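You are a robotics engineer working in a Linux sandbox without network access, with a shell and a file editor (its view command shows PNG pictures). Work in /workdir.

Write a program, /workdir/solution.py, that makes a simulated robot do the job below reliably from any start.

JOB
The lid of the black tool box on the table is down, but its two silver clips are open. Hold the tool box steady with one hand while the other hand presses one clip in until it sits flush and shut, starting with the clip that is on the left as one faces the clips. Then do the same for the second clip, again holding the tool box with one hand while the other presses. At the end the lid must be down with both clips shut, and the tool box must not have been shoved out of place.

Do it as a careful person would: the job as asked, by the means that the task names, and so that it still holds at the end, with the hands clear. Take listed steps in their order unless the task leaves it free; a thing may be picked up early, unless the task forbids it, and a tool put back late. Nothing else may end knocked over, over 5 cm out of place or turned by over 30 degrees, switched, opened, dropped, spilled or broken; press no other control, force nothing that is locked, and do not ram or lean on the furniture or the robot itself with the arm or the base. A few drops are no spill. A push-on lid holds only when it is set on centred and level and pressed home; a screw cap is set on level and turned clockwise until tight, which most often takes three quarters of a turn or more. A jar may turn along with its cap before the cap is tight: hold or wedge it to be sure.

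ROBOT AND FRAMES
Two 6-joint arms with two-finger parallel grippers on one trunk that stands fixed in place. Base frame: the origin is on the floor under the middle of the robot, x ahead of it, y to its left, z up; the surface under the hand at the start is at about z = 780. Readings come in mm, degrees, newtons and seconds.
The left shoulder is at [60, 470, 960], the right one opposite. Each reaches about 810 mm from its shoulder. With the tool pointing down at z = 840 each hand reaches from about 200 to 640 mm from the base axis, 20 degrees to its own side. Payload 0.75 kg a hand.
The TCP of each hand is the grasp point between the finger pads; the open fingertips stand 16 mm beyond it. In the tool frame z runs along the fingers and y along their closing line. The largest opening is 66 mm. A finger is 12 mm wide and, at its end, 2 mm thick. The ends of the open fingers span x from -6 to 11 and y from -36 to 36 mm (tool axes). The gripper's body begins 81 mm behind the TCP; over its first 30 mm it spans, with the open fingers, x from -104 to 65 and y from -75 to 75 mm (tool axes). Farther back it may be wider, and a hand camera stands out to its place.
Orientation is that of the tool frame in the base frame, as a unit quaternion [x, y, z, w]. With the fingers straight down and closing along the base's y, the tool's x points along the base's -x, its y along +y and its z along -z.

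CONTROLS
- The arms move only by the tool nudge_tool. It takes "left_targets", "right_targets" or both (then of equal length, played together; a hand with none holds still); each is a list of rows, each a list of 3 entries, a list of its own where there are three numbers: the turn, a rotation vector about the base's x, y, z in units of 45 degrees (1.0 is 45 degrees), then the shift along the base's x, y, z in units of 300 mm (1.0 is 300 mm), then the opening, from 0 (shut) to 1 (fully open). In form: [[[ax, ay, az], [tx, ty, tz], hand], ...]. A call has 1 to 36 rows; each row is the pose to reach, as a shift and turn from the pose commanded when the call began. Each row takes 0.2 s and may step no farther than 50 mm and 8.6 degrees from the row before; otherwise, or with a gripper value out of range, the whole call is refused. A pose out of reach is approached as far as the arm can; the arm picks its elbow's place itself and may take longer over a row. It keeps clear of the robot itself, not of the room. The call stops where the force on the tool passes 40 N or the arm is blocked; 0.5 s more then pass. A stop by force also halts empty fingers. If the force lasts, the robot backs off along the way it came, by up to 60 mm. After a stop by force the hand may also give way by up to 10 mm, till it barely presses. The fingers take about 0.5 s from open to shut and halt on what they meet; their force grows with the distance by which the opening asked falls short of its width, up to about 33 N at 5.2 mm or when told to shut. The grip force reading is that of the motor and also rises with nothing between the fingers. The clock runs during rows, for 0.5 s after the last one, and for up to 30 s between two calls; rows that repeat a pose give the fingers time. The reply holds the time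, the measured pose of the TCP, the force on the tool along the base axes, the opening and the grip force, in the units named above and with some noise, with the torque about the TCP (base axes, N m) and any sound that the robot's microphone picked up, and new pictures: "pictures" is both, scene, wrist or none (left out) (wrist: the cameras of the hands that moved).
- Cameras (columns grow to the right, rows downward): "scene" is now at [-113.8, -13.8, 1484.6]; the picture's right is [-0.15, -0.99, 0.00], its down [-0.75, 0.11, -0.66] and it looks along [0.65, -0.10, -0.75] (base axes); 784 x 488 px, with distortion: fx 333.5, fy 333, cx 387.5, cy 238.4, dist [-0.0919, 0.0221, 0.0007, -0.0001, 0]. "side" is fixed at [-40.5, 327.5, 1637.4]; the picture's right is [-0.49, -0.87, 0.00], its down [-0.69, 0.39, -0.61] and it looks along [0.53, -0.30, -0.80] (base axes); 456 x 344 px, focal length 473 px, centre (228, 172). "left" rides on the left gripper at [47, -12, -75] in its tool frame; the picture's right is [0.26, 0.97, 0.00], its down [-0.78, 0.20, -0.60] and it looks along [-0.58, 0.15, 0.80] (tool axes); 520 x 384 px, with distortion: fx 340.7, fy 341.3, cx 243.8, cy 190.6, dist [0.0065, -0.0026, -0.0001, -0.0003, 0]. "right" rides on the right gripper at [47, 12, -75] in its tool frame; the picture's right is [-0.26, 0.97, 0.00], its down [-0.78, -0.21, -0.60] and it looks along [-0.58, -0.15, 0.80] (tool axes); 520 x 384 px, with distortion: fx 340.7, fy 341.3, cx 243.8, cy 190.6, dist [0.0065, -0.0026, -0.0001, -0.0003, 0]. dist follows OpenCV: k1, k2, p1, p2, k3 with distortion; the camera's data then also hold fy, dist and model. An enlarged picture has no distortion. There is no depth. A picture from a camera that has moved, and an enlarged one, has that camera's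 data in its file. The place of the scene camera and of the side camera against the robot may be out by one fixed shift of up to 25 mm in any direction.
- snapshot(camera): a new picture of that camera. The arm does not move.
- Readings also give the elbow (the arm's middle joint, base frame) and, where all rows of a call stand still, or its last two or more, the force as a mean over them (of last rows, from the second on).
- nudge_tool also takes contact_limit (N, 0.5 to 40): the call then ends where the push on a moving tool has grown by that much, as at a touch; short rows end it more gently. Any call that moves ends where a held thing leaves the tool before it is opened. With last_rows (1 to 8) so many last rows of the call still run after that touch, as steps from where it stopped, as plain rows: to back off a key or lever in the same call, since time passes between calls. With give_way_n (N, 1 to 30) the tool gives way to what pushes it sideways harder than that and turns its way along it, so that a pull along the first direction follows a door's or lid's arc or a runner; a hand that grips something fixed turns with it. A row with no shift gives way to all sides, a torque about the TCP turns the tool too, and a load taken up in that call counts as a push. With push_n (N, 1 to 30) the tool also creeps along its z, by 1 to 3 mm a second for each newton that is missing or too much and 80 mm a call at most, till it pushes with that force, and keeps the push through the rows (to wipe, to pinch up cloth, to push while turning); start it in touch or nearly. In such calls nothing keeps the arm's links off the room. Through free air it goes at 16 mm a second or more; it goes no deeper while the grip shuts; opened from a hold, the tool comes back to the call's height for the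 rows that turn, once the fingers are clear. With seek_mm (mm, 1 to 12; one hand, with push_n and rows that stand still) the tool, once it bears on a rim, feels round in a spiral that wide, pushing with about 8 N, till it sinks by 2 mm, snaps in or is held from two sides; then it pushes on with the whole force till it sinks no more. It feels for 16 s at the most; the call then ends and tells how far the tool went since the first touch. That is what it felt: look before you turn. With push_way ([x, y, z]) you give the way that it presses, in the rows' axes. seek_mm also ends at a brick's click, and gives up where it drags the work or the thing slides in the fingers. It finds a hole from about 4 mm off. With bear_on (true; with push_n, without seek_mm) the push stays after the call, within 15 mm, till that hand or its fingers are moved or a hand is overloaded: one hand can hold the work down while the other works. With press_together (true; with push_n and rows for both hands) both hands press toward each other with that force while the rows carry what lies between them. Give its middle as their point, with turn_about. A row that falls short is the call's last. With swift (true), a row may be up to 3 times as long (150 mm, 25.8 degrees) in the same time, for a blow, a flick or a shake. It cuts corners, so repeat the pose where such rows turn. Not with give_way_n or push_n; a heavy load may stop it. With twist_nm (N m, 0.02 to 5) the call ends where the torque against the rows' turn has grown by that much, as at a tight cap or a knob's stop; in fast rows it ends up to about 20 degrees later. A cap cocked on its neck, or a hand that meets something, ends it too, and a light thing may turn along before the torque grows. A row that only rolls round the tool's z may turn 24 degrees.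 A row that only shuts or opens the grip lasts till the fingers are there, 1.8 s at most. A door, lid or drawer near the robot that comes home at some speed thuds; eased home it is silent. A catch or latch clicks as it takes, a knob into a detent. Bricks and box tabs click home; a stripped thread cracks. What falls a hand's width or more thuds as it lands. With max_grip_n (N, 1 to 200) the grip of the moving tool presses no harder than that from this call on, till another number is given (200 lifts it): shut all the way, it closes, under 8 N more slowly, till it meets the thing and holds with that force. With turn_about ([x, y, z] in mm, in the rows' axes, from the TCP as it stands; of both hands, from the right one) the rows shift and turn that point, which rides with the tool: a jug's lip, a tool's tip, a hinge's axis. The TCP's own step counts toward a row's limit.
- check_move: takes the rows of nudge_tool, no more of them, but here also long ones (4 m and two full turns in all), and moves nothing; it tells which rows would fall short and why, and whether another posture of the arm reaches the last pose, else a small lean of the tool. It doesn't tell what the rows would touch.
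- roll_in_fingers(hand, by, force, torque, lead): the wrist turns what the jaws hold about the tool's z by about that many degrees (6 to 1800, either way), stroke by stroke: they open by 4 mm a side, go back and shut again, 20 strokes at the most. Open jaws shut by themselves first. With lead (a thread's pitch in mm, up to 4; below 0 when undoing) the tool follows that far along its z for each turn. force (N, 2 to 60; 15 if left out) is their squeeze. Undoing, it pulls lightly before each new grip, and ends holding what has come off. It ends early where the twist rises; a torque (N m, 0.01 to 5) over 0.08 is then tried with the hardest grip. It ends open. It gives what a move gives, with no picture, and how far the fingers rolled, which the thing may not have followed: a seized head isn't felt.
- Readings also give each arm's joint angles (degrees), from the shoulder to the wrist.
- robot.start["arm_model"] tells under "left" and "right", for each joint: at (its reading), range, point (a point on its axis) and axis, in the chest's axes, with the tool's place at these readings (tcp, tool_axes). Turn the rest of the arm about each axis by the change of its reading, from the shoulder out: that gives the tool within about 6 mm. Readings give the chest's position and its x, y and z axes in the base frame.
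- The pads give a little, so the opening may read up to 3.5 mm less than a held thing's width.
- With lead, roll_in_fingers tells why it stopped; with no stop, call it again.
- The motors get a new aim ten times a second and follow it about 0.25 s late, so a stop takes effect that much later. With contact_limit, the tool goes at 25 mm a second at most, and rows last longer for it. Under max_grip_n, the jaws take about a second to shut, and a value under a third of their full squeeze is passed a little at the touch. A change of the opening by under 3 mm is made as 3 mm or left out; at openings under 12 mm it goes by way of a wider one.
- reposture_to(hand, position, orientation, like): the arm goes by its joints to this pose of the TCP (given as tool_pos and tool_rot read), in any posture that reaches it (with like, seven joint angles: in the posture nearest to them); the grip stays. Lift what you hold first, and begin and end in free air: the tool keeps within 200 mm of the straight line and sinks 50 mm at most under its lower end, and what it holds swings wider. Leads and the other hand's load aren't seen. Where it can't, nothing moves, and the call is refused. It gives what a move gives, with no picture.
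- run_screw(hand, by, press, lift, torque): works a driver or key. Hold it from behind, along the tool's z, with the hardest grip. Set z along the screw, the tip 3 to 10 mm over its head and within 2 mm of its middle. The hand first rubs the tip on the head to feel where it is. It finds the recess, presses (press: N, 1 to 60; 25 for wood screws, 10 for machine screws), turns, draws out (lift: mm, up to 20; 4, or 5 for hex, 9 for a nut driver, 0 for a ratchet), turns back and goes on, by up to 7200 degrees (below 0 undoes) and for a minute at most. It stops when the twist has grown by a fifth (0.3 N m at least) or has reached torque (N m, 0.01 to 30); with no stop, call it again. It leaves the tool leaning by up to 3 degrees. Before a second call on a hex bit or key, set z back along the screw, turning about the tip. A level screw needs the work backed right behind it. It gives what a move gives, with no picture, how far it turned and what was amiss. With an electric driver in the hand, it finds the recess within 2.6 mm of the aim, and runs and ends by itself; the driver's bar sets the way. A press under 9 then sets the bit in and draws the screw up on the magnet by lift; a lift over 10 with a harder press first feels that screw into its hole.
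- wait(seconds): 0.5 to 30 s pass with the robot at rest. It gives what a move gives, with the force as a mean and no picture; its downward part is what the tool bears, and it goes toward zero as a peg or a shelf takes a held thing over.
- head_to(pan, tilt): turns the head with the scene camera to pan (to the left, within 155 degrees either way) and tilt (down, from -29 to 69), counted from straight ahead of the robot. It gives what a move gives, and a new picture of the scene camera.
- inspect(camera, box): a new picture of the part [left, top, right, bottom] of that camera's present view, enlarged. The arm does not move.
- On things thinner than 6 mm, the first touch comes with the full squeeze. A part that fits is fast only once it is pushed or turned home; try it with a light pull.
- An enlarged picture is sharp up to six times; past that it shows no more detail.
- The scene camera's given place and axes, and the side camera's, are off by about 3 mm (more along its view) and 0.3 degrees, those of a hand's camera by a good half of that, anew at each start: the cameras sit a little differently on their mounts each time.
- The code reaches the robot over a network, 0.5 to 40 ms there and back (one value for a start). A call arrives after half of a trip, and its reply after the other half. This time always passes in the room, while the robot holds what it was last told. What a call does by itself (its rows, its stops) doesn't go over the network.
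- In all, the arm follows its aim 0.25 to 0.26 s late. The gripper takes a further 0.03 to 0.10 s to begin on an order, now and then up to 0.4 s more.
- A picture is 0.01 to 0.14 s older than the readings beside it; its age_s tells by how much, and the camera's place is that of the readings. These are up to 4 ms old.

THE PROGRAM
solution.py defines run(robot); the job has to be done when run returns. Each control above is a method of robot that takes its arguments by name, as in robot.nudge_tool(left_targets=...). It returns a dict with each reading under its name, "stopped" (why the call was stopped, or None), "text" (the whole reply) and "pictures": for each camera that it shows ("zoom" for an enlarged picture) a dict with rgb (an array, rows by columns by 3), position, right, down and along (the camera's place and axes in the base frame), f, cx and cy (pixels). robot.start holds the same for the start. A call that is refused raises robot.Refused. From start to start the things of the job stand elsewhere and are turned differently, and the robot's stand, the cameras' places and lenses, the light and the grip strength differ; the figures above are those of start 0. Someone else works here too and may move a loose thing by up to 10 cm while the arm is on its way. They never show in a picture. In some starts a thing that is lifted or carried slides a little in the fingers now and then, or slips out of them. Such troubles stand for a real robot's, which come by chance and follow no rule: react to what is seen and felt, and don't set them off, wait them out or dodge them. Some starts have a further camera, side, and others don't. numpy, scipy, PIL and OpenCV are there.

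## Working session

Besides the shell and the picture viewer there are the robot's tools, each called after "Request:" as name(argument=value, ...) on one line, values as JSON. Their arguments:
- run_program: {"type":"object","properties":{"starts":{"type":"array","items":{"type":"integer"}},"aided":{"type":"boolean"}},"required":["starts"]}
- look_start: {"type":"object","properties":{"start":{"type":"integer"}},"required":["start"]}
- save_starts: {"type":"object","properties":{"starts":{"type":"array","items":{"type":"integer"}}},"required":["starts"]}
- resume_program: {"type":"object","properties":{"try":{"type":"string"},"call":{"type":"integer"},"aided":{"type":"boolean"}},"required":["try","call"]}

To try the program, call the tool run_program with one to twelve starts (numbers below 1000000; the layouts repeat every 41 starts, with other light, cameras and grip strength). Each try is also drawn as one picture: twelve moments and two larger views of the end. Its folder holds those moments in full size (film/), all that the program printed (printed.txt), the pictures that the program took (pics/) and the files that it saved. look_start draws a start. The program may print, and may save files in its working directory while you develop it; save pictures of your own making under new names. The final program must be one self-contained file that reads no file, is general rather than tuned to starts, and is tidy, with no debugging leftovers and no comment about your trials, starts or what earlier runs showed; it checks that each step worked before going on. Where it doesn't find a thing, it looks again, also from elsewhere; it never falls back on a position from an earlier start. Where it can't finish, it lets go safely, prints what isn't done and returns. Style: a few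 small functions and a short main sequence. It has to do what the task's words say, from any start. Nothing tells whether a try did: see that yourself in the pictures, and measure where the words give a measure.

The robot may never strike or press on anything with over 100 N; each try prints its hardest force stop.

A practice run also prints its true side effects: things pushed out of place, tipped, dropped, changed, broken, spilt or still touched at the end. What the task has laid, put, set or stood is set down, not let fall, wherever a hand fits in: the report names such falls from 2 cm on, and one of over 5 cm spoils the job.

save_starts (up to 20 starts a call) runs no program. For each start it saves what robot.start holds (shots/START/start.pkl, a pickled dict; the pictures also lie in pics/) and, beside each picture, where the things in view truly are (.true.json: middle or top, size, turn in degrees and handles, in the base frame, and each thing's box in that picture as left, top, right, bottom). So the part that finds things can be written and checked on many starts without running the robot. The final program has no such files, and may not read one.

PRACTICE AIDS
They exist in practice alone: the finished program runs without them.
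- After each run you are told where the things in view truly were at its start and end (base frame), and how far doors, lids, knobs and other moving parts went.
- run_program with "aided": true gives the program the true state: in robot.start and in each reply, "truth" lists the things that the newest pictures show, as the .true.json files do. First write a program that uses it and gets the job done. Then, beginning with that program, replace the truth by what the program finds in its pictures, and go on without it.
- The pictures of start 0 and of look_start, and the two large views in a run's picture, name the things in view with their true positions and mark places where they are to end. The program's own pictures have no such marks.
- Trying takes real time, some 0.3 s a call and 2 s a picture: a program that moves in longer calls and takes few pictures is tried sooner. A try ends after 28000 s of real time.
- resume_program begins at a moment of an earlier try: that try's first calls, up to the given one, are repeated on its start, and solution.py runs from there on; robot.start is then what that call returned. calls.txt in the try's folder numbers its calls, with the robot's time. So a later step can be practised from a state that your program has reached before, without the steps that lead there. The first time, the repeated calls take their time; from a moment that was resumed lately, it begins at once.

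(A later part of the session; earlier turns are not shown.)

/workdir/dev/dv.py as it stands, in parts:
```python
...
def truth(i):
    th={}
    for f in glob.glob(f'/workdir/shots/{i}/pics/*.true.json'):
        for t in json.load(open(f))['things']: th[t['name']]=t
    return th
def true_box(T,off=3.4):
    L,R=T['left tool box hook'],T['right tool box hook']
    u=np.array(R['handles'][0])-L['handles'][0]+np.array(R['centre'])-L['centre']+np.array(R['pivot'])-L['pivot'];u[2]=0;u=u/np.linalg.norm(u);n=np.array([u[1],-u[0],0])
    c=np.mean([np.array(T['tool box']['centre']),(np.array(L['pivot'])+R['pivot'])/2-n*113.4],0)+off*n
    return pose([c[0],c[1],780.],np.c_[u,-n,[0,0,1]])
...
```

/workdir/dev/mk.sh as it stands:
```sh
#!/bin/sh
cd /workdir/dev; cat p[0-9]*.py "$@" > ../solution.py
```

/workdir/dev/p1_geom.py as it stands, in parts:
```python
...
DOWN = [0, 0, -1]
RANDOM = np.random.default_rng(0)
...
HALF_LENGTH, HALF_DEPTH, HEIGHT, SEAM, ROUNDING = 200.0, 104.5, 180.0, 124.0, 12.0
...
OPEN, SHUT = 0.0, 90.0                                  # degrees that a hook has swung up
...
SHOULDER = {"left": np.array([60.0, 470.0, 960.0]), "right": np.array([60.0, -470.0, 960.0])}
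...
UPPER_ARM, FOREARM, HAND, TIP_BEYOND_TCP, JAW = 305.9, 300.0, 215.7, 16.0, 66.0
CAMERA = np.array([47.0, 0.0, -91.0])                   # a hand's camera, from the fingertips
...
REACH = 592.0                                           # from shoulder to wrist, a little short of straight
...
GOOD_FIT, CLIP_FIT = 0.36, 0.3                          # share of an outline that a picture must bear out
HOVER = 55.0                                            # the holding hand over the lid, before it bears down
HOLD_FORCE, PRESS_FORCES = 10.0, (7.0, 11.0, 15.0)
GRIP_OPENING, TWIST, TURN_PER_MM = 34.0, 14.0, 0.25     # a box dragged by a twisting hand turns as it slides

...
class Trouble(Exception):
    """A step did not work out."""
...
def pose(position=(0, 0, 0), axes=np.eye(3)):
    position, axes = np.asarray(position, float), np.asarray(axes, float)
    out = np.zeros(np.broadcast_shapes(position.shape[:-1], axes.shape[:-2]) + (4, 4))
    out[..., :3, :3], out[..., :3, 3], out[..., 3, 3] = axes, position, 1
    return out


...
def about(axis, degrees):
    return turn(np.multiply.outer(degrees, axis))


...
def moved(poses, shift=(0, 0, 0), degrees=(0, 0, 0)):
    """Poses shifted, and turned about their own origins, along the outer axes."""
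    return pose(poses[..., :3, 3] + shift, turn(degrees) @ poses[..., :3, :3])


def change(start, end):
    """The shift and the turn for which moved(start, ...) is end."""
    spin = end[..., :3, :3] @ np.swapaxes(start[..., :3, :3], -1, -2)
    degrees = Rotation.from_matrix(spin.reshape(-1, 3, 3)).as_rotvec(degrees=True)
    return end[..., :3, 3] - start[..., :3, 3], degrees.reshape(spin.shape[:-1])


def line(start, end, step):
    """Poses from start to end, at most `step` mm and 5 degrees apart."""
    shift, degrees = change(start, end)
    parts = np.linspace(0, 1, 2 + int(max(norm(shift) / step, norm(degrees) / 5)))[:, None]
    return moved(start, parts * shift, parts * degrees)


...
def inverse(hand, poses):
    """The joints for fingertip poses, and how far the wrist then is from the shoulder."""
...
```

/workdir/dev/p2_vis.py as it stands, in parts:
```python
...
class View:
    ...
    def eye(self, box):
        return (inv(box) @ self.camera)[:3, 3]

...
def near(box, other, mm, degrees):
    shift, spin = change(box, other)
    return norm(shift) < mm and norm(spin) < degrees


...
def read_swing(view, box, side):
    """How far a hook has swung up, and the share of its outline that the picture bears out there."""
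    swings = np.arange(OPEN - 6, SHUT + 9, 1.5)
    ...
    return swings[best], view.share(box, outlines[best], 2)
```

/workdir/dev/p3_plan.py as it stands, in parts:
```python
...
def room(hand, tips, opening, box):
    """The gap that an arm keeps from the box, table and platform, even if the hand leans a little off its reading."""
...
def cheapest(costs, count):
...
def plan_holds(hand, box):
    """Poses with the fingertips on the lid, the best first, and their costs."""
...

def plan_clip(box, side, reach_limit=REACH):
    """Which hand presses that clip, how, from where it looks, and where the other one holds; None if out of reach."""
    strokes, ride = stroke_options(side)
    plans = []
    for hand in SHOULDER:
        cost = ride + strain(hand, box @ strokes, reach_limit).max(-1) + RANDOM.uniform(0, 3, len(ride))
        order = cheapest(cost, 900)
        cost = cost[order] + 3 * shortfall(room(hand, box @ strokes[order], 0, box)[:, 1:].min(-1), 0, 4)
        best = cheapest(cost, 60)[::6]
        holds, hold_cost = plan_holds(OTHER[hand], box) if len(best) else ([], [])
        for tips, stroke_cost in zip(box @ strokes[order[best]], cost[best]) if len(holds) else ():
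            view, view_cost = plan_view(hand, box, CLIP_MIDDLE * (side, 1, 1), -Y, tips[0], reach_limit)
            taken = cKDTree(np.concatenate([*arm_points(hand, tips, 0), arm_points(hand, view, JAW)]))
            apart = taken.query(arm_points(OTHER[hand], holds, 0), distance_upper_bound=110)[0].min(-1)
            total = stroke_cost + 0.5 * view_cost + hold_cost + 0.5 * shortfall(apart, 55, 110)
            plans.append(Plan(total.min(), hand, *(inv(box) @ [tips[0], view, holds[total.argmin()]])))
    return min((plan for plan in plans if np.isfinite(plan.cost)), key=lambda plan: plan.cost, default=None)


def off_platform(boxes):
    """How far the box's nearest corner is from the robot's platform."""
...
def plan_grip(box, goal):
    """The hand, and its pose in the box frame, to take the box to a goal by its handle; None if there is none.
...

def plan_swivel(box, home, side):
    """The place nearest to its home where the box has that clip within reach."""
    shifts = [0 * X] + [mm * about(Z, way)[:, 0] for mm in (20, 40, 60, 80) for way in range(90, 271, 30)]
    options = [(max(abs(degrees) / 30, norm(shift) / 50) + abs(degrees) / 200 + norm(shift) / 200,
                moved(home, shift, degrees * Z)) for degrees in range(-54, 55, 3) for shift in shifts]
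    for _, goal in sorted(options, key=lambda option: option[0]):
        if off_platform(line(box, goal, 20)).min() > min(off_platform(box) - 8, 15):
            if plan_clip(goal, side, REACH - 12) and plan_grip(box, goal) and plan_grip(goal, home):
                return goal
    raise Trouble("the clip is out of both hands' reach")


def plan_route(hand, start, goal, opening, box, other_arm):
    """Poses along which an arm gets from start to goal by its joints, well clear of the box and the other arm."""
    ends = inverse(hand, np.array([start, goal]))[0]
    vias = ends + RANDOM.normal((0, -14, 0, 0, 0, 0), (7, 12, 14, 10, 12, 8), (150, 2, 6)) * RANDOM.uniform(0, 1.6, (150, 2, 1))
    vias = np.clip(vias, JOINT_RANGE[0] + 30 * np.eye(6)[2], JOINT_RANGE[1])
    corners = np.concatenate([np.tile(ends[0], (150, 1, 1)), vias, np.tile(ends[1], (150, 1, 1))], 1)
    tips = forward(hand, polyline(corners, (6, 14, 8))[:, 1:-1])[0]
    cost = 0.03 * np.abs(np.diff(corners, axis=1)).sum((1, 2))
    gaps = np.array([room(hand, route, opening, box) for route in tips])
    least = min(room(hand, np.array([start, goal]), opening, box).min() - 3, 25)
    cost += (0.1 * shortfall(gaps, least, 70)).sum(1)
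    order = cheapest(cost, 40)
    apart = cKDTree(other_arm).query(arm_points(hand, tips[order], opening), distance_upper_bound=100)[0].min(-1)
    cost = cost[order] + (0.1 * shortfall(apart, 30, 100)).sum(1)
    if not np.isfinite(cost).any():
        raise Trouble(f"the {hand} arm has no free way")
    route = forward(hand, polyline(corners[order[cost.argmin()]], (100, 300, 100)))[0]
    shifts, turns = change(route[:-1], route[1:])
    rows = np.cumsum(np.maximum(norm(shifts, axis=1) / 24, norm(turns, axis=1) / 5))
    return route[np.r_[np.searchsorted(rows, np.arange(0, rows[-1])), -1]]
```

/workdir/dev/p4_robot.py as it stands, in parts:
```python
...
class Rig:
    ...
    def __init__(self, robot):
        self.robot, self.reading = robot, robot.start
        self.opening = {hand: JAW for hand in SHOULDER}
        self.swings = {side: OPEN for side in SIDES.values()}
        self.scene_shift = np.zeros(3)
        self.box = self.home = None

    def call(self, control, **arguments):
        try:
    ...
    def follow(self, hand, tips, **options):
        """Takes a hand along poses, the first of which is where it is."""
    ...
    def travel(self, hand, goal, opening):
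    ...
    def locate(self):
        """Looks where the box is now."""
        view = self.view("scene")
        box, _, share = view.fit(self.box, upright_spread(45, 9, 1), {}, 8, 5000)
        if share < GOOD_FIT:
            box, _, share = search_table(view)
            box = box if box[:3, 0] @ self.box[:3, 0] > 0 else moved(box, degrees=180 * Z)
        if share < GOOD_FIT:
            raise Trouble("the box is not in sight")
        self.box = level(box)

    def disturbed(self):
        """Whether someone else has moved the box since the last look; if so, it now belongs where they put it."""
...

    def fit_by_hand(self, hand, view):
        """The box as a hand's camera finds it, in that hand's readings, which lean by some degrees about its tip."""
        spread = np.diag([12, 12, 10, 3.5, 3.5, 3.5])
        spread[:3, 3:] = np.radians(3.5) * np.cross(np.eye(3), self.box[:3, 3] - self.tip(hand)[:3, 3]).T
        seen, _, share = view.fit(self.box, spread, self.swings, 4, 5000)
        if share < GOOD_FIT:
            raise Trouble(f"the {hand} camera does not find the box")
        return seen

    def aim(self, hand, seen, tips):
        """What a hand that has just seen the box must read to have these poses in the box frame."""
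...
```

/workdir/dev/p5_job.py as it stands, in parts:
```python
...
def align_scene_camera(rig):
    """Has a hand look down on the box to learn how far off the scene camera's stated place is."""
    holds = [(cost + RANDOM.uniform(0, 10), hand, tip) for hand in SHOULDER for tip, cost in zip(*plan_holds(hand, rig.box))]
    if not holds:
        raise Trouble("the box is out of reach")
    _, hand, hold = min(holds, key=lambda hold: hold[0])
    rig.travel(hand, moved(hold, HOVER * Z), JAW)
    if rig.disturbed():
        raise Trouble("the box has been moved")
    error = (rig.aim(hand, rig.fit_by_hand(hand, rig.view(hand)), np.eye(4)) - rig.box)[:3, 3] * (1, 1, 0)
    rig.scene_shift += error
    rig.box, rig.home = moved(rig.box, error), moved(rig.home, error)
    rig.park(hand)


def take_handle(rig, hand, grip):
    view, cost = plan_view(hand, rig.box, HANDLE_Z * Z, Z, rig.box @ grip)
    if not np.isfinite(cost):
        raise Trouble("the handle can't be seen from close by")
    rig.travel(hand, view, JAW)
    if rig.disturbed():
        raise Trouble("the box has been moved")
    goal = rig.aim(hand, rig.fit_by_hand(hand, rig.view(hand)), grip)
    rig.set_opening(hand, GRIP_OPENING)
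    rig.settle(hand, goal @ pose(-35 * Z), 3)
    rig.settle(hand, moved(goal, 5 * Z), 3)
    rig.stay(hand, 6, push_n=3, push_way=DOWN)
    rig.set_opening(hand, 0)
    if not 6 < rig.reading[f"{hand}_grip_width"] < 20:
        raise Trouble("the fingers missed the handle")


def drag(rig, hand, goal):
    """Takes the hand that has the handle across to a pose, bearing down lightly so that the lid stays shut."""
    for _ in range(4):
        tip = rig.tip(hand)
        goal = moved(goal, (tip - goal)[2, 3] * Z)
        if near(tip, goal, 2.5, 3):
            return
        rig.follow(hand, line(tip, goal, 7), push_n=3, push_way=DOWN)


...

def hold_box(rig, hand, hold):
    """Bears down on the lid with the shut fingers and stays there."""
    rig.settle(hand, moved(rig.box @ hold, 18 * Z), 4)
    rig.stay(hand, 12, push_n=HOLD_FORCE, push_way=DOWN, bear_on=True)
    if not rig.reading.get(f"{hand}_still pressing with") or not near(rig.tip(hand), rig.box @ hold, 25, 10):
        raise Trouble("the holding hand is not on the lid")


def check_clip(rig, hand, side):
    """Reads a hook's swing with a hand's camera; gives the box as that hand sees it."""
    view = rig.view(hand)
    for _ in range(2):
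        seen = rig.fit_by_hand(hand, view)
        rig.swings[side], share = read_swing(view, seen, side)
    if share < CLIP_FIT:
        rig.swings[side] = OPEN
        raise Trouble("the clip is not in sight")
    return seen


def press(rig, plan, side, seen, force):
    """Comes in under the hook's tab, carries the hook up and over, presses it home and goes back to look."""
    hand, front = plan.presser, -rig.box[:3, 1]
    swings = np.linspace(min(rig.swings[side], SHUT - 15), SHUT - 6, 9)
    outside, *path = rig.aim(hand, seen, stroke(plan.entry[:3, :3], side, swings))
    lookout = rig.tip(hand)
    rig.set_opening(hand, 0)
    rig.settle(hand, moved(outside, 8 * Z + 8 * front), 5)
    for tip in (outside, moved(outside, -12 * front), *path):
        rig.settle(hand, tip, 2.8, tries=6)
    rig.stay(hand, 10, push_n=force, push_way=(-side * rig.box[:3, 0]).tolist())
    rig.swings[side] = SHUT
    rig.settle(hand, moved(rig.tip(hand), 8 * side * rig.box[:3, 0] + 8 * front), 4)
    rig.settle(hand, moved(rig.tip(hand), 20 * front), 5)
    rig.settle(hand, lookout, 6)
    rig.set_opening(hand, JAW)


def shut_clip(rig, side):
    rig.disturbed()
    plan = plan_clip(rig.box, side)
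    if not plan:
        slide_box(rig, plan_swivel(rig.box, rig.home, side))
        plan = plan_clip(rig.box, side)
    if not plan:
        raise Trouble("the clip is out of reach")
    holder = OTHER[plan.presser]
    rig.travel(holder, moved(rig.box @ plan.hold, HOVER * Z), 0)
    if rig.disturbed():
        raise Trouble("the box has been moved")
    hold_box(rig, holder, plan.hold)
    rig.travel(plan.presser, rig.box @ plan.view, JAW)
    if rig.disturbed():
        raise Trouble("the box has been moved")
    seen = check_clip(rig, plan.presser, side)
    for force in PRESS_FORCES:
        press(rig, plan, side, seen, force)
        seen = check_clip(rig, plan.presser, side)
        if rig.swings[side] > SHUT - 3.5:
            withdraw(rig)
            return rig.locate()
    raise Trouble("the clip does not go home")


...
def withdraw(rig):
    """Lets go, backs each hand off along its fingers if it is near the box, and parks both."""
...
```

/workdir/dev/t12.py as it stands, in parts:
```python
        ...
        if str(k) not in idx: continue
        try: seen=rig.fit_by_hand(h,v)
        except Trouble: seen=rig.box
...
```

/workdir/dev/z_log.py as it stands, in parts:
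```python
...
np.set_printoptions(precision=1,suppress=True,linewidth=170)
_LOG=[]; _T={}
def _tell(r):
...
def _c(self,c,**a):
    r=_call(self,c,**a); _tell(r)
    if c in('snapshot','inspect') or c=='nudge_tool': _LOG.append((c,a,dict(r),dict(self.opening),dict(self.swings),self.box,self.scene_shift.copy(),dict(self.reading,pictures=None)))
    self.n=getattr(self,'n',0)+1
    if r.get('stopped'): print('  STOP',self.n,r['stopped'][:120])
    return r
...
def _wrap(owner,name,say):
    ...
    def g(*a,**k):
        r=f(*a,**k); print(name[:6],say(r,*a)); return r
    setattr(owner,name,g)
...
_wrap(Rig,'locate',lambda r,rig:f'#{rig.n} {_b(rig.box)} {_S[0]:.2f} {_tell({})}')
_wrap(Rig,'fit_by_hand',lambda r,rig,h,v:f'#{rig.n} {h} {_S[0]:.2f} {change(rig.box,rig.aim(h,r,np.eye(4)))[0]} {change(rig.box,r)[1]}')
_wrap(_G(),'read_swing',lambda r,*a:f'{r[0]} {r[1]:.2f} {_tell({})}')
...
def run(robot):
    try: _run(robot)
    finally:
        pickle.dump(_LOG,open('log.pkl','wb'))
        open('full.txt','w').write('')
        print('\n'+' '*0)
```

View /workdir/pics/m.png

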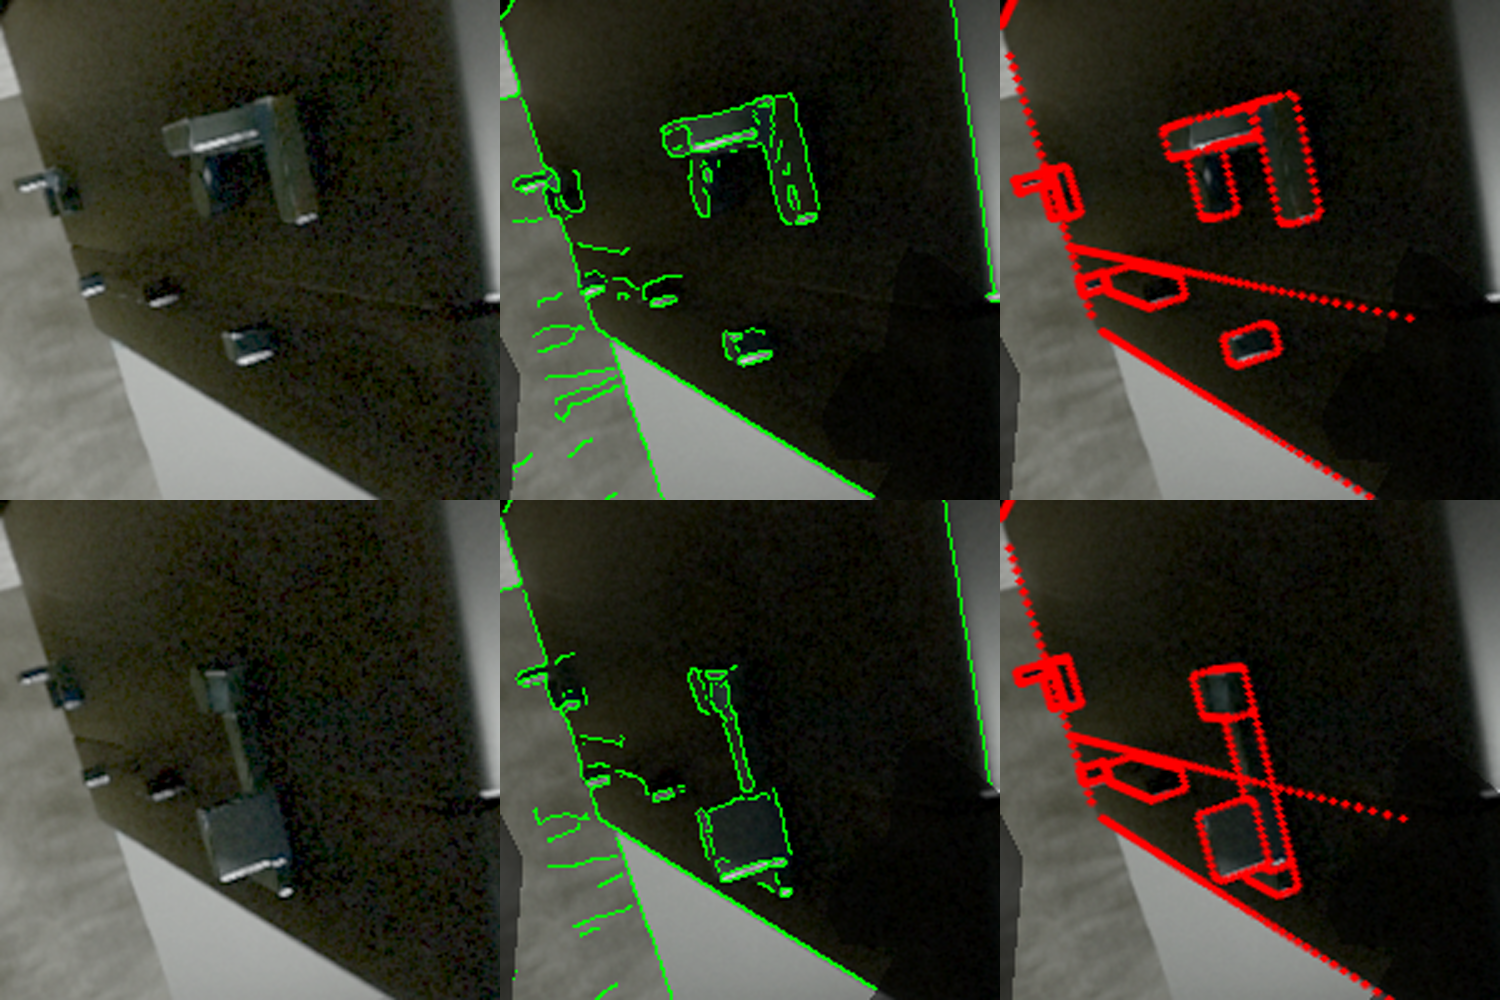

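```bash
cd /workdir/dev; grep -ho -i "sound[^\\\\]*\|click[^\\\\]*" ../runs/013_start6/calls.txt | sort | uniq -c | head; python3 - <<'E'
import pickle
L=pickle.load(open('/workdir/runs/013_start6/log.pkl','rb'))
ks=set()
for c,a,r,*_ in L:
    ks|=set(r)
print(ks)
for c,a,r,*_ in L:
    if a.get('push_n'): print(a.get('push_n'),r['text'][:300].replace('\n',' | '),'...',r['text'][-200:].replace('\n',' | '));print()
E
python3 - <<'E'
s=open('p3_plan.py').read()
s=s.replace('''def plan_clip(box, side''','''def plan_survey(box):
    """A hand, and its pose well over the lid, whose camera takes in an end of the box and the handle."""
    options = []
    for hand in SHOULDER:
        tips, cost = plan_holds(hand, box)
        cameras = inv(box) @ moved(tips, HOVER * Z) @ pose(CAMERA, about(-Y, 30))
        spots = cameras[:, :2, 3] + cameras[:, :2, 2] * (HEIGHT - cameras[:, 2:3, 3]) / cameras[:, 2:3, 2]
        cost += norm(np.abs(spots) - (125, 0), axis=1) + RANDOM.uniform(0, 15, len(cost))
        options += [(cost[i], hand, moved(tips[i], HOVER * Z)) for i in cheapest(cost, 1)]
    if not options:
        raise Trouble("the box is out of reach")
    return min(options, key=lambda option: option[0])[1:]


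def plan_clip(box, side''')
old=s[s.index('def plan_swivel'):s.index('def plan_route')]
new='''def plan_swivel(box, home, side):
    """The place nearest to its home where the box has that clip within reach, even if it is set a little short."""
    shifts = [0 * X] + [mm * about(Z, way)[:, 0] for mm in (20, 40, 60, 80) for way in range(90, 271, 30)]
    options = [(max(abs(degrees) / 30, norm(shift) / 50) + abs(degrees) / 200 + norm(shift) / 200,
                moved(home, shift, degrees * Z), moved(home, shift + 3 * X, (degrees - 2 * np.sign(degrees)) * Z))
               for degrees in range(-54, 55, 3) for shift in shifts]
    for _, goal, short in sorted(options, key=lambda option: option[0]):
        if not near(box, goal, 12, 4) and off_platform(line(box, goal, 20)).min() > min(off_platform(box) - 8, 15):
            if all(plan_clip(at, side, REACH - 6) for at in (short, goal)) and plan_grip(box, goal) and plan_grip(goal, home):
                return goal
    raise Trouble("the clip is out of both hands' reach")


'''
s=s.replace(old,new)
open('p3_plan.py','w').write(s)

s=open('p5_job.py').read()
old=s[s.index('    holds = [(cost'):s.index('    if rig.disturbed():\n        raise Trouble("the box has been moved")\n    error')]
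s=s.replace(old,'''    hand, lookout = plan_survey(rig.box)
    rig.travel(hand, lookout, JAW)
''')
old=s[s.index('def drag('):s.index('def hold_box')]
new='''def drag(rig, hand, held, shift, twist):
    """Moves the hand that has the handle across, twisted ahead of the box, bearing down so that the lid stays shut."""
    slip = change(rig.box @ held, rig.tip(hand))[1][2]
    goal = moved(rig.box, shift, (twist - slip) * Z) @ inv(rig.box) @ rig.tip(hand)
    goal[:3, :3] = about(Z, twist) @ (rig.box @ held)[:3, :3]
    for _ in range(4):
        tip = rig.tip(hand)
        goal[2, 3] = tip[2, 3]
        if near(tip, goal, 2.5, 2.5):
            return
        rig.follow(hand, line(tip, goal, 7), push_n=3, push_way=DOWN)


def next_shift(rig, hand, held, goal):
    """Toward the goal; or, since the box turns only while it slides, to one side of it while some turn is missing."""
    shift, degrees = change(rig.box, goal)
    if norm(shift) < 10 and abs(degrees[2]) > 2:
        swing = np.clip(abs(degrees[2]) / TURN_PER_MM / 2, 8, 25)
        asides = moved(goal, np.outer((-swing, swing), rig.box[:3, 1]))
        cost = (norm(change(asides, rig.home)[0], axis=1) + 5 * np.maximum(15 - off_platform(asides), 0)
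                + 3 * np.maximum(inverse(hand, asides @ held)[1] - REACH + 15, 0))
        shift = change(rig.box, asides[cost.argmin()])[0]
    return shift * min(1, 45 / norm(shift))


def slide_box(rig, goal):
    """Slides and turns the box to a goal by its handle."""
    plan = plan_grip(rig.box, goal)
    if not plan:
        raise Trouble("the handle is out of reach")
    hand, grip = plan
    take_handle(rig, hand, grip)
    rig.locate()
    held = inv(rig.box) @ rig.tip(hand)
    for _ in range(16):
        if near(rig.box, goal, 5, 2):
            break
        shift, missing = next_shift(rig, hand, held, goal), change(rig.box, goal)[1][2]
        twist = missing + np.clip(2 * missing, -SLACK, SLACK)
        drag(rig, hand, held, 0 * X, np.clip(twist, -TWIST, TWIST))
        most = TWIST + 0.6 * TURN_PER_MM * norm(shift)
        drag(rig, hand, held, shift, np.clip(twist, -most, most))
        rig.locate()
    drag(rig, hand, held, 0 * X, 0)
    withdraw(rig)
    rig.locate()


'''
s=s.replace(old,new)
s=s.replace('''    if rig.disturbed():
        raise Trouble("the box has been moved")
''','''    rig.expect_unmoved()
''')
old=s[s.index('def check_clip'):s.index('def press')]
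new='''def check_clip(rig, hand, side):
    """Reads a hook's swing with a hand's camera; gives the box as that hand sees it."""
    view = rig.view(hand)
    for _ in range(2):
        seen, _ = rig.fit_by_hand(hand, view)
        rig.swings[side], share = read_swing(view, seen, side)
    if share < CLIP_FIT:
        rig.swings[side] = OPEN
        if not rig.front_seen:
            rig.box, rig.home = moved(rig.box, degrees=180 * Z), moved(rig.home, degrees=180 * Z)
        raise Trouble("the clip is not in sight")
    rig.front_seen = True
    return seen


'''
s=s.replace(old,new)
s=s.replace("rig.aim(hand, rig.fit_by_hand(hand, rig.view(hand)), np.eye(4))","rig.aim(hand, rig.see_box(hand), np.eye(4))")
s=s.replace("rig.aim(hand, rig.fit_by_hand(hand, rig.view(hand)), grip)","rig.aim(hand, rig.see_box(hand), grip)")
s=s.replace('''    hold_box(rig, holder, plan.hold)
''','''    hold_box(rig, holder, plan.hold)
    rig.expect_unmoved()
''')
s=s.replace("for force in PRESS_FORCES:","for force, doubt in PRESSES:").replace("SHUT - 3.5:","SHUT - doubt:")
s=s.replace('''    plan = plan_clip(rig.box, side)
    if not plan:
        slide_box(rig, plan_swivel(rig.box, rig.home, side))
        plan = plan_clip(rig.box, side)
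''','''    plan = plan_clip(rig.box, side) or plan_clip(rig.box, side)
    if not plan:
        slide_box(rig, plan_swivel(rig.box, rig.home, side))
        plan = plan_clip(rig.box, side) or plan_clip(rig.box, side)
''')
open('p5_job.py','w').write(s)

s=open('p4_robot.py').read()
s=s.replace('''    def fit_by_hand(self''','''    def expect_unmoved(self):
        if self.disturbed():
            raise Trouble("the box has been moved")

    def fit_by_hand(self''')
s=s.replace('''        if share < GOOD_FIT:
            raise Trouble(f"the {hand} camera does not find the box")
        return seen
''','''        return seen, share

    def see_box(self, hand):
        seen, share = self.fit_by_hand(hand, self.view(hand))
        if share < GOOD_FIT:
            raise Trouble(f"the {hand} camera does not find the box")
        return seen
''')
s=s.replace("        self.box = self.home = None\n","        self.box = self.home = None\n        self.front_seen = False\n")
open('p4_robot.py','w').write(s)

s=open('p1_geom.py').read()
s=s.replace("HOLD_FORCE, PRESS_FORCES = 10.0, (7.0, 11.0, 15.0)","HOLD_FORCE = 10.0\nPRESSES = ((7.0, 3.5), (11.0, 6.5), (15.0, 8.0))        # newtons, and degrees that the hook may then seem short")
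s=s.replace("GRIP_OPENING, TWIST, TURN_PER_MM = 34.0, 14.0, 0.25     # a box dragged by a twisting hand turns as it slides",
"GRIP_OPENING = 34.0\nTWIST, SLACK, TURN_PER_MM = 14.0, 4.5, 0.25             # a box dragged by a twisting hand turns as it slides")
open('p1_geom.py','w').write(s)

s=open('z_log.py').read()
s=s.replace("rig.aim(h,r,np.eye(4)))[0]} {change(rig.box,r)[1]}","rig.aim(h,r[0],np.eye(4)))[0]} {change(rig.box,r[0])[1]}")
open('z_log.py','w').write(s)
for f in('t8.py','t12.py'):
    s=open(f).read().replace("seen=rig.fit_by_hand(h,v)","seen=rig.fit_by_hand(h,v)[0]"); open(f,'w').write(s)
E
cat > t13.py <<'E'
from dv import *
for i in range(31):
    B=true_box(truth(i)); h,t=plan_survey(B); c=inv(B)@t@pose(CAMERA,about(-Y,30))
    print(i,h,(inv(B)@t)[:3,3],c[:2,3]+c[:2,2]*(HEIGHT-c[2,3])/c[2,2],room(h,t,JAW,B).round())
E
python3 t13.py; python3 t9.py
```

```text
{'right_moment', 'left_joint angles', "left joints allow a turn about the tool's z of", 'left_tool_pos', 'left_mean force', 'truth', 'right_wrist_force', 'left_tool_rot', 'right_tool_rot', 'pictures', 'text', 'stopped', 'right_grip_force', 'head pan, tilt', 'right_grip_width', 'right_mean force', 'chest position', "right joints allow a turn about the tool's z of", 'left_grip_force', 'left_grip_width', 'time_s', 'left_moment', 'left_wrist_force', 'right_elbow', 'left_still pressing with', 'right_tool_pos', 'chest axes', 'taken', 'left_elbow', '1.85 times; it has an f, cx and cy of its own', 'right_joint angles'}
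10.0 time_s: 40.1 | left_tool_pos: [400.8, 32.9, 976.2] | left_tool_rot: [-0.328, 0.906, -0.264, 0.047] | left_wrist_force: [3.9, -5.4, 16.9] | left_mean force: [3.78, -4.9, 12.91] | left_still pressing with: 10 | left_moment: [0.41, 0.22, -0.04] | left_grip_width: 0.0 | left_grip_force: 19.5 | left_joint angles: [50.2, 2 ... t joints allow a turn about the tool's z of: [260.0, -90.0] | chest position: [-0.2, 0.1, 960.0] | chest axes: [[1.0, 0.0, 0.0003], [0.0, 1.0, -0.0001], [-0.0003, 0.0001, 1.0]] | head pan, tilt: [0.0, 48.1]

7.0 time_s: 67.4 | left_tool_pos: [401.9, 32.9, 976.1] | left_tool_rot: [-0.329, 0.904, -0.269, 0.049] | left_wrist_force: [-0.3, 1.3, 15.5] | left_mean force: [-0.48, 1.06, 16.13] | left_still pressing with: 10 | left_moment: [0.23, 0.25, -0.04] | left_grip_width: 0.0 | left_grip_force: 18.4 | left_joint angles: [50.1,  ...  | right joints allow a turn about the tool's z of: [200.0, -140.0] | chest position: [-0.4, -0.0, 960.0] | chest axes: [[1.0, 0.0, 0.0006], [0.0, 1.0, 0.0], [-0.0006, 0.0, 1.0]] | head pan, tilt: [0.0, 48.1]

10.0 time_s: 109.3 | left_tool_pos: [400.2, 29.9, 976.1] | left_tool_rot: [-0.326, 0.907, -0.263, 0.043] | left_wrist_force: [3.3, -4.0, 16.4] | left_mean force: [3.37, -4.42, 13.59] | left_still pressing with: 10 | left_moment: [0.43, 0.24, -0.07] | left_grip_width: 0.0 | left_grip_force: 18.8 | left_joint angles: [50.4, ... t joints allow a turn about the tool's z of: [260.0, -90.0] | chest position: [-0.2, 0.1, 960.0] | chest axes: [[1.0, 0.0, 0.0003], [0.0, 1.0, -0.0002], [-0.0003, 0.0002, 1.0]] | head pan, tilt: [0.0, 48.1]

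7.0 time_s: 149.8 | left_tool_pos: [400.5, 29.6, 976.1] | left_tool_rot: [-0.326, 0.905, -0.269, 0.045] | left_wrist_force: [-3.3, 3.6, 15.2] | left_mean force: [-3.24, 4.41, 15.37] | left_still pressing with: 10 | left_moment: [0.07, 0.1, -0.02] | left_grip_width: 0.0 | left_grip_force: 18.8 | left_joint angles: [50.4,  ...  joints allow a turn about the tool's z of: [170.0, -170.0] | chest position: [-0.1, 0.1, 960.0] | chest axes: [[1.0, 0.0, 0.0002], [0.0, 1.0, -0.0001], [-0.0002, 0.0001, 1.0]] | head pan, tilt: [0.0, 48.1]

0 left [150. -52. 235.] [132.    1.8] 45.0
1 left [-150.  -52.  235.] [-114.6   -1.4] 51.0
2 right [150.  52. 235.] [136.1  -3. ] 45.0
3 right [-100.   52.  235.] [-117.1   -7.4] 41.0
4 left [-150.  -52.  235.] [-122.6    3.4] 51.0
5 right [150.  52. 235.] [122.   -1.6] 48.0
6 right [-150.    0.  235.] [-119.6   -6.5] 44.0
7 right [-150.  -52.  235.] [-111.9   -5.1] 48.0
8 left [150.  52. 235.] [138.4  -3.5] 45.0
9 right [-100.   52.  235.] [-124.8   -4.6] 38.0
10 left [-150.    0.  235.] [-124.9   -3.9] 45.0
11 right [-150.    0.  235.] [-113.3    6.9] 52.0
12 right [150. -52. 235.] [125.7  -0.8] 45.0
13 right [100.  52. 235.] [120.  -1.] 41.0
14 right [-150.   52.  235.] [-118.3    1. ] 34.0
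15 right [150. -52. 235.] [136.8   6.6] 34.0
16 left [-150.  -52.  235.] [-121.8   -2.8] 45.0
17 right [150.   0. 235.] [113.3   6.8] 52.0
18 right [100. -52. 235.] [126.3   5.1] 27.0
19 right [150. -52. 235.] [144.1  -1.2] 44.0
20 left [-150.  -52.  235.] [-123.7    5.1] 27.0
21 right [100.  52. 235.] [121.7  -0.4] 41.0
22 right [100. -52. 235.] [118.3   1.7] 42.0
23 left [100. -52. 235.] [119.   -4.5] 41.0
24 right [-150.  -52.  235.] [-124.7    2.9] 48.0
25 left [-150.   52.  235.] [-142.5    8.1] 43.0
26 left [-150.   52.  235.] [-112.2    9.8] 45.0
27 right [-150.   52.  235.] [-130.2   -6.5] 51.0
28 right [150.  52. 235.] [127.6  -3.7] 34.0
29 right [150. -52. 235.] [127.1   3.9] 48.0
30 left [150.  52. 235.] [126.8   0.3] 45.0
3 [-34.6  20.    0. ] -24.0 110.0 100.0 right [ 6.8 -1.  -7.2] left [-6.8 -1.  -7.2] 25.0 25.0 other clip False 5
8 [-10.   17.3   0. ] 21.0 60.0 96.0 left [-6.8  0.  -7.3] left [-6.8  0.  -7.3] 10.0 25.0 other clip False 3
9 [-17.3  10.    0. ] -39.0 130.0 135.0 right [ 6.8 -1.  -7.2] right [ 6.8 -2.  -7. ] 14.0 11.0 other clip False 5
10 [  0. -60.   0.] -39.0 33.0 37.0 left [ 5.9  0.  -8.1] left [ 6.8  1.  -7.2] 18.0 25.0 other clip True 6
11 [-10.   17.3   0. ] 24.0 34.0 76.0 left [-6.8  0.  -7.3] right [ 6.8  0.  -7.3] 26.0 26.0 other clip False 3
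14 [-34.6  20.    0. ] 30.0 110.0 99.0 left [-6.8 -1.  -7.2] right [ 6.8 -2.  -7. ] 30.0 25.0 other clip False 5
23 [ 0. 20.  0.] 18.0 17.0 18.0 left [-6.8  2.  -7. ] left [-6.8  1.  -7.2] 22.0 25.0 other clip True 3
26 [-30. -52.   0.] -33.0 77.0 61.0 left [ 6.8  1.  -7.2] left [ 6.8  0.  -7.3] 23.0 23.0 other clip True 6
27 [-34.6  20.    0. ] 24.0 64.0 70.0 right [ 6.8  0.  -7.3] right [ 6.8  0.  -7.3] 11.0 23.0 other clip False 6
30 [-10.   17.3   0. ] 12.0 44.0 32.0 left [-6.8  0.  -7.3] left [-5.9  0.  -8.1] 21.0 18.0 other clip True 2
```

```bash
cd /workdir/dev; python3 - <<'E'
s=open('z_log.py').read()
s=s.replace("_LOG=[]; _T={}","_LOG=[]; _T={}; _TXT=[]; _print=print\ndef _say(*a): _TXT.append(' '.join(map(str,a)))\ndef print(*a): _say(*a); _print(*a)")
s=s.replace("print(name[:6],say(r,*a))","_say(name[:6],say(r,*a))")
s=s.replace("open('full.txt','w').write('')\n        print('\\n'+' '*0)","open('full.txt','w').write('\\n'.join(_TXT)+'\\n')")
s=s.replace("if c in('snapshot','inspect') or c=='nudge_tool': _LOG.append((c,a,dict(r),","if c in('snapshot','inspect') or c=='nudge_tool': _LOG.append((c,a,dict(r,text=r['text'] if r.get('stopped') else ''),")
open('z_log.py','w').write(s)
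E
tail -8 z_log.py; ./mk.sh z_log.py; python3 -c "import sys;sys.path.insert(0,'/workdir');import solution"; df -h /workdir | tail -1; du -sh /workdir/runs
```

```text
_wrap(_G(),'take_handle',lambda r,rig,h,p:f'{h} {p[:3,2]*10} {change(rig.box@p,rig.tip(h))[0]} {rig.reading[h+"_grip_width"]}')
_wrap(_G(),'press',lambda r,rig,p,*a:f'{p.presser} c{p.cost:.0f} z{p.entry[:3,2]*10} x{p.entry[:3,0]*10} r{inverse(p.presser,rig.box@p.entry)[1]:.0f}')
_run=run
def run(robot):
    try: _run(robot)
    finally:
        pickle.dump(_LOG,open('log.pkl','wb'))
        open('full.txt','w').write('\n'.join(_TXT)+'\n')
/dev/vda        252G  1.9G   80G   3% /
369M	/workdir/runs
```

Request:
run_program(starts=[0,1,2,3,4,14], aided=true)

```text
start 0: the program ran to its end; ended at 619 s after 451 calls; force stops 0; side effects: none; picture: runs/014_start0/film.png
truly, at the start (base frame, mm): tool box middle [452.0, 33.0, 842.0], turned 170.0 degrees; left tool box hook middle [602.0, 125.0, 870.0], turned to 90.0 degrees (shut 0.0, open 90.0); right tool box hook middle [341.0, 169.0, 870.0], turned to 90.0 degrees (shut 0.0, open 90.0); tool box lid middle [453.0, 39.0, 946.0], turned to -0.0 degrees (shut 0.0, open 105.0)
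truly, at the end (base frame, mm): tool box middle [455.0, 34.0, 842.0], turned 170.0 degrees; left tool box hook middle [593.0, 126.0, 900.0], turned to 1.1 degrees (shut 0.0, open 90.0); right tool box hook middle [359.0, 168.0, 900.0], turned to 0.3 degrees (shut 0.0, open 90.0)
truly, parts that move: left tool box hook turns from 0 (shut) to 90 (open) degrees: 90 at the start, -0 to 90 on the way, 1.1 at the end; right tool box hook turns from 0 (shut) to 90 (open) degrees: 90 at the start, -0 to 90 on the way, 0.3 at the end; tool box lid turns from 0 (shut) to 105 (open) degrees: -0 at the start, -0 to -0 on the way, -0 at the end
shutting the left clip: the left hand does not get to its place
shutting the right clip: the clip does not go home
putting the box back: the box is not back in its place
putting the box back: the box is not back in its place
putting the box back: the box is not back in its place
putting the box back: the box is not back in its place
Both clips are shut and the box is in its place.

start 1: the program ran to its end; ended at 193 s after 127 calls; force stops 0; side effects: none; picture: runs/014_start1/film.png
truly, at the start (base frame, mm): tool box middle [525.0, 36.0, 842.0], turned -55.0 degrees; left tool box hook middle [355.0, 78.0, 870.0], turned to 90.0 degrees (shut 0.0, open 90.0); right tool box hook middle [506.0, -138.0, 870.0], turned to 90.0 degrees (shut 0.0, open 90.0); tool box lid middle [521.0, 33.0, 946.0], turned to -0.0 degrees (shut 0.0, open 105.0)
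truly, at the end (base frame, mm): tool box middle [527.0, 36.0, 842.0], turned -55.0 degrees; left tool box hook middle [364.0, 66.0, 900.0], turned to 0.3 degrees (shut 0.0, open 90.0); right tool box hook middle [501.0, -127.0, 900.0], turned to 0.1 degrees (shut 0.0, open 90.0)
truly, parts that move: left tool box hook turns from 0 (shut) to 90 (open) degrees: 90 at the start, -0 to 90 on the way, 0.3 at the end; right tool box hook turns from 0 (shut) to 90 (open) degrees: 90 at the start, -0 to 90 on the way, 0.1 at the end; tool box lid turns from 0 (shut) to 105 (open) degrees: -0 at the start, -0 to -0 on the way, -0 at the end
Both clips are shut and the box is in its place.

start 2: the program ran to its end; ended at 224 s after 160 calls; force stops 0; side effects: none; picture: runs/014_start2/film.png
truly, at the start (base frame, mm): tool box middle [437.0, -31.0, 842.0], turned 177.0 degrees; left tool box hook middle [574.0, 77.0, 870.0], turned to 90.0 degrees (shut 0.0, open 90.0); right tool box hook middle [310.0, 89.0, 870.0], turned to 90.0 degrees (shut 0.0, open 90.0); tool box lid middle [437.0, -26.0, 946.0], turned to -0.0 degrees (shut 0.0, open 105.0)
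truly, at the end (base frame, mm): tool box middle [437.0, -29.0, 842.0], turned 178.0 degrees; left tool box hook middle [560.0, 81.0, 900.0], turned to 0.3 degrees (shut 0.0, open 90.0); right tool box hook middle [323.0, 90.0, 900.0], turned to 0.1 degrees (shut 0.0, open 90.0)
truly, parts that move: left tool box hook turns from 0 (shut) to 90 (open) degrees: 90 at the start, -0 to 90 on the way, 0.3 at the end; right tool box hook turns from 0 (shut) to 90 (open) degrees: 90 at the start, -0 to 90 on the way, 0.1 at the end; tool box lid turns from 0 (shut) to 105 (open) degrees: -0 at the start, -0 to -0 on the way, -0 at the end
Both clips are shut and the box is in its place.

start 3: the program ran to its end; ended at 401 s after 272 calls; force stops 0; side effects: none; picture: runs/014_start3/film.png
truly, at the start (base frame, mm): tool box middle [453.0, -44.0, 842.0], turned 106.0 degrees; left tool box hook middle [600.0, -139.0, 870.0], turned to 90.0 degrees (shut 0.0, open 90.0); right tool box hook middle [527.0, 115.0, 870.0], turned to 90.0 degrees (shut 0.0, open 90.0); tool box lid middle [458.0, -43.0, 946.0], turned to -0.0 degrees (shut 0.0, open 105.0)
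truly, at the end (base frame, mm): tool box middle [453.0, -44.0, 842.0], turned 105.0 degrees; left tool box hook middle [596.0, -128.0, 900.0], turned to 0.6 degrees (shut 0.0, open 90.0); right tool box hook middle [532.0, 101.0, 900.0], turned to 0.2 degrees (shut 0.0, open 90.0)
truly, parts that move: left tool box hook turns from 0 (shut) to 90 (open) degrees: 90 at the start, -0 to 90 on the way, 0.6 at the end; right tool box hook turns from 0 (shut) to 90 (open) degrees: 90 at the start, -0 to 90 on the way, 0.2 at the end; tool box lid turns from 0 (shut) to 105 (open) degrees: -0 at the start, -0 to -0 on the way, -0 at the end
putting the box back: the box is not back in its place
Both clips are shut and the box is in its place.

start 4: the program ran to its end; ended at 197 s after 133 calls; force stops 0; side effects: none; picture: runs/014_start4/film.png
truly, at the start (base frame, mm): tool box middle [536.0, 84.0, 842.0], turned -115.0 degrees; left tool box hook middle [488.0, 252.0, 870.0], turned to 90.0 degrees (shut 0.0, open 90.0); right tool box hook middle [376.0, 13.0, 870.0], turned to 90.0 degrees (shut 0.0, open 90.0); tool box lid middle [531.0, 86.0, 946.0], turned to -0.0 degrees (shut 0.0, open 105.0)
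truly, at the end (base frame, mm): tool box middle [538.0, 83.0, 842.0], turned -115.0 degrees; left tool box hook middle [485.0, 240.0, 900.0], turned to 0.3 degrees (shut 0.0, open 90.0); right tool box hook middle [383.0, 26.0, 900.0], turned to 0.1 degrees (shut 0.0, open 90.0)
truly, parts that move: left tool box hook turns from 0 (shut) to 90 (open) degrees: 90 at the start, -0 to 90 on the way, 0.3 at the end; right tool box hook turns from 0 (shut) to 90 (open) degrees: 90 at the start, -0 to 90 on the way, 0.1 at the end; tool box lid turns from 0 (shut) to 105 (open) degrees: -0 at the start, -0 to -0 on the way, -0 at the end
Both clips are shut and the box is in its place.

start 14: the program ran to its end; ended at 376 s after 248 calls; force stops 0; side effects: none; picture: runs/014_start14/film.png
truly, at the start (base frame, mm): tool box middle [461.0, 31.0, 842.0], turned 71.0 degrees; left tool box hook middle [526.0, -131.0, 870.0], turned to 90.0 degrees (shut 0.0, open 90.0); right tool box hook middle [613.0, 118.0, 870.0], turned to 90.0 degrees (shut 0.0, open 90.0); tool box lid middle [466.0, 29.0, 946.0], turned to -0.0 degrees (shut 0.0, open 105.0)
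truly, at the end (base frame, mm): tool box middle [462.0, 34.0, 842.0], turned 69.0 degrees; left tool box hook middle [528.0, -118.0, 900.0], turned to 0.6 degrees (shut 0.0, open 90.0); right tool box hook middle [611.0, 105.0, 900.0], turned to 0.3 degrees (shut 0.0, open 90.0)
truly, parts that move: left tool box hook turns from 0 (shut) to 90 (open) degrees: 90 at the start, -0 to 90 on the way, 0.6 at the end; right tool box hook turns from 0 (shut) to 90 (open) degrees: 90 at the start, -0 to 90 on the way, 0.3 at the end; tool box lid turns from 0 (shut) to 105 (open) degrees: -0 at the start, -0 to -0 on the way, -0 at the end; swing handle turns from 0 (shut) to 50 (open) degrees: 38 at the start, 38 to 38 on the way, 38 at the end
putting the box back: the box is not back in its place
Both clips are shut and the box is in its place.
```

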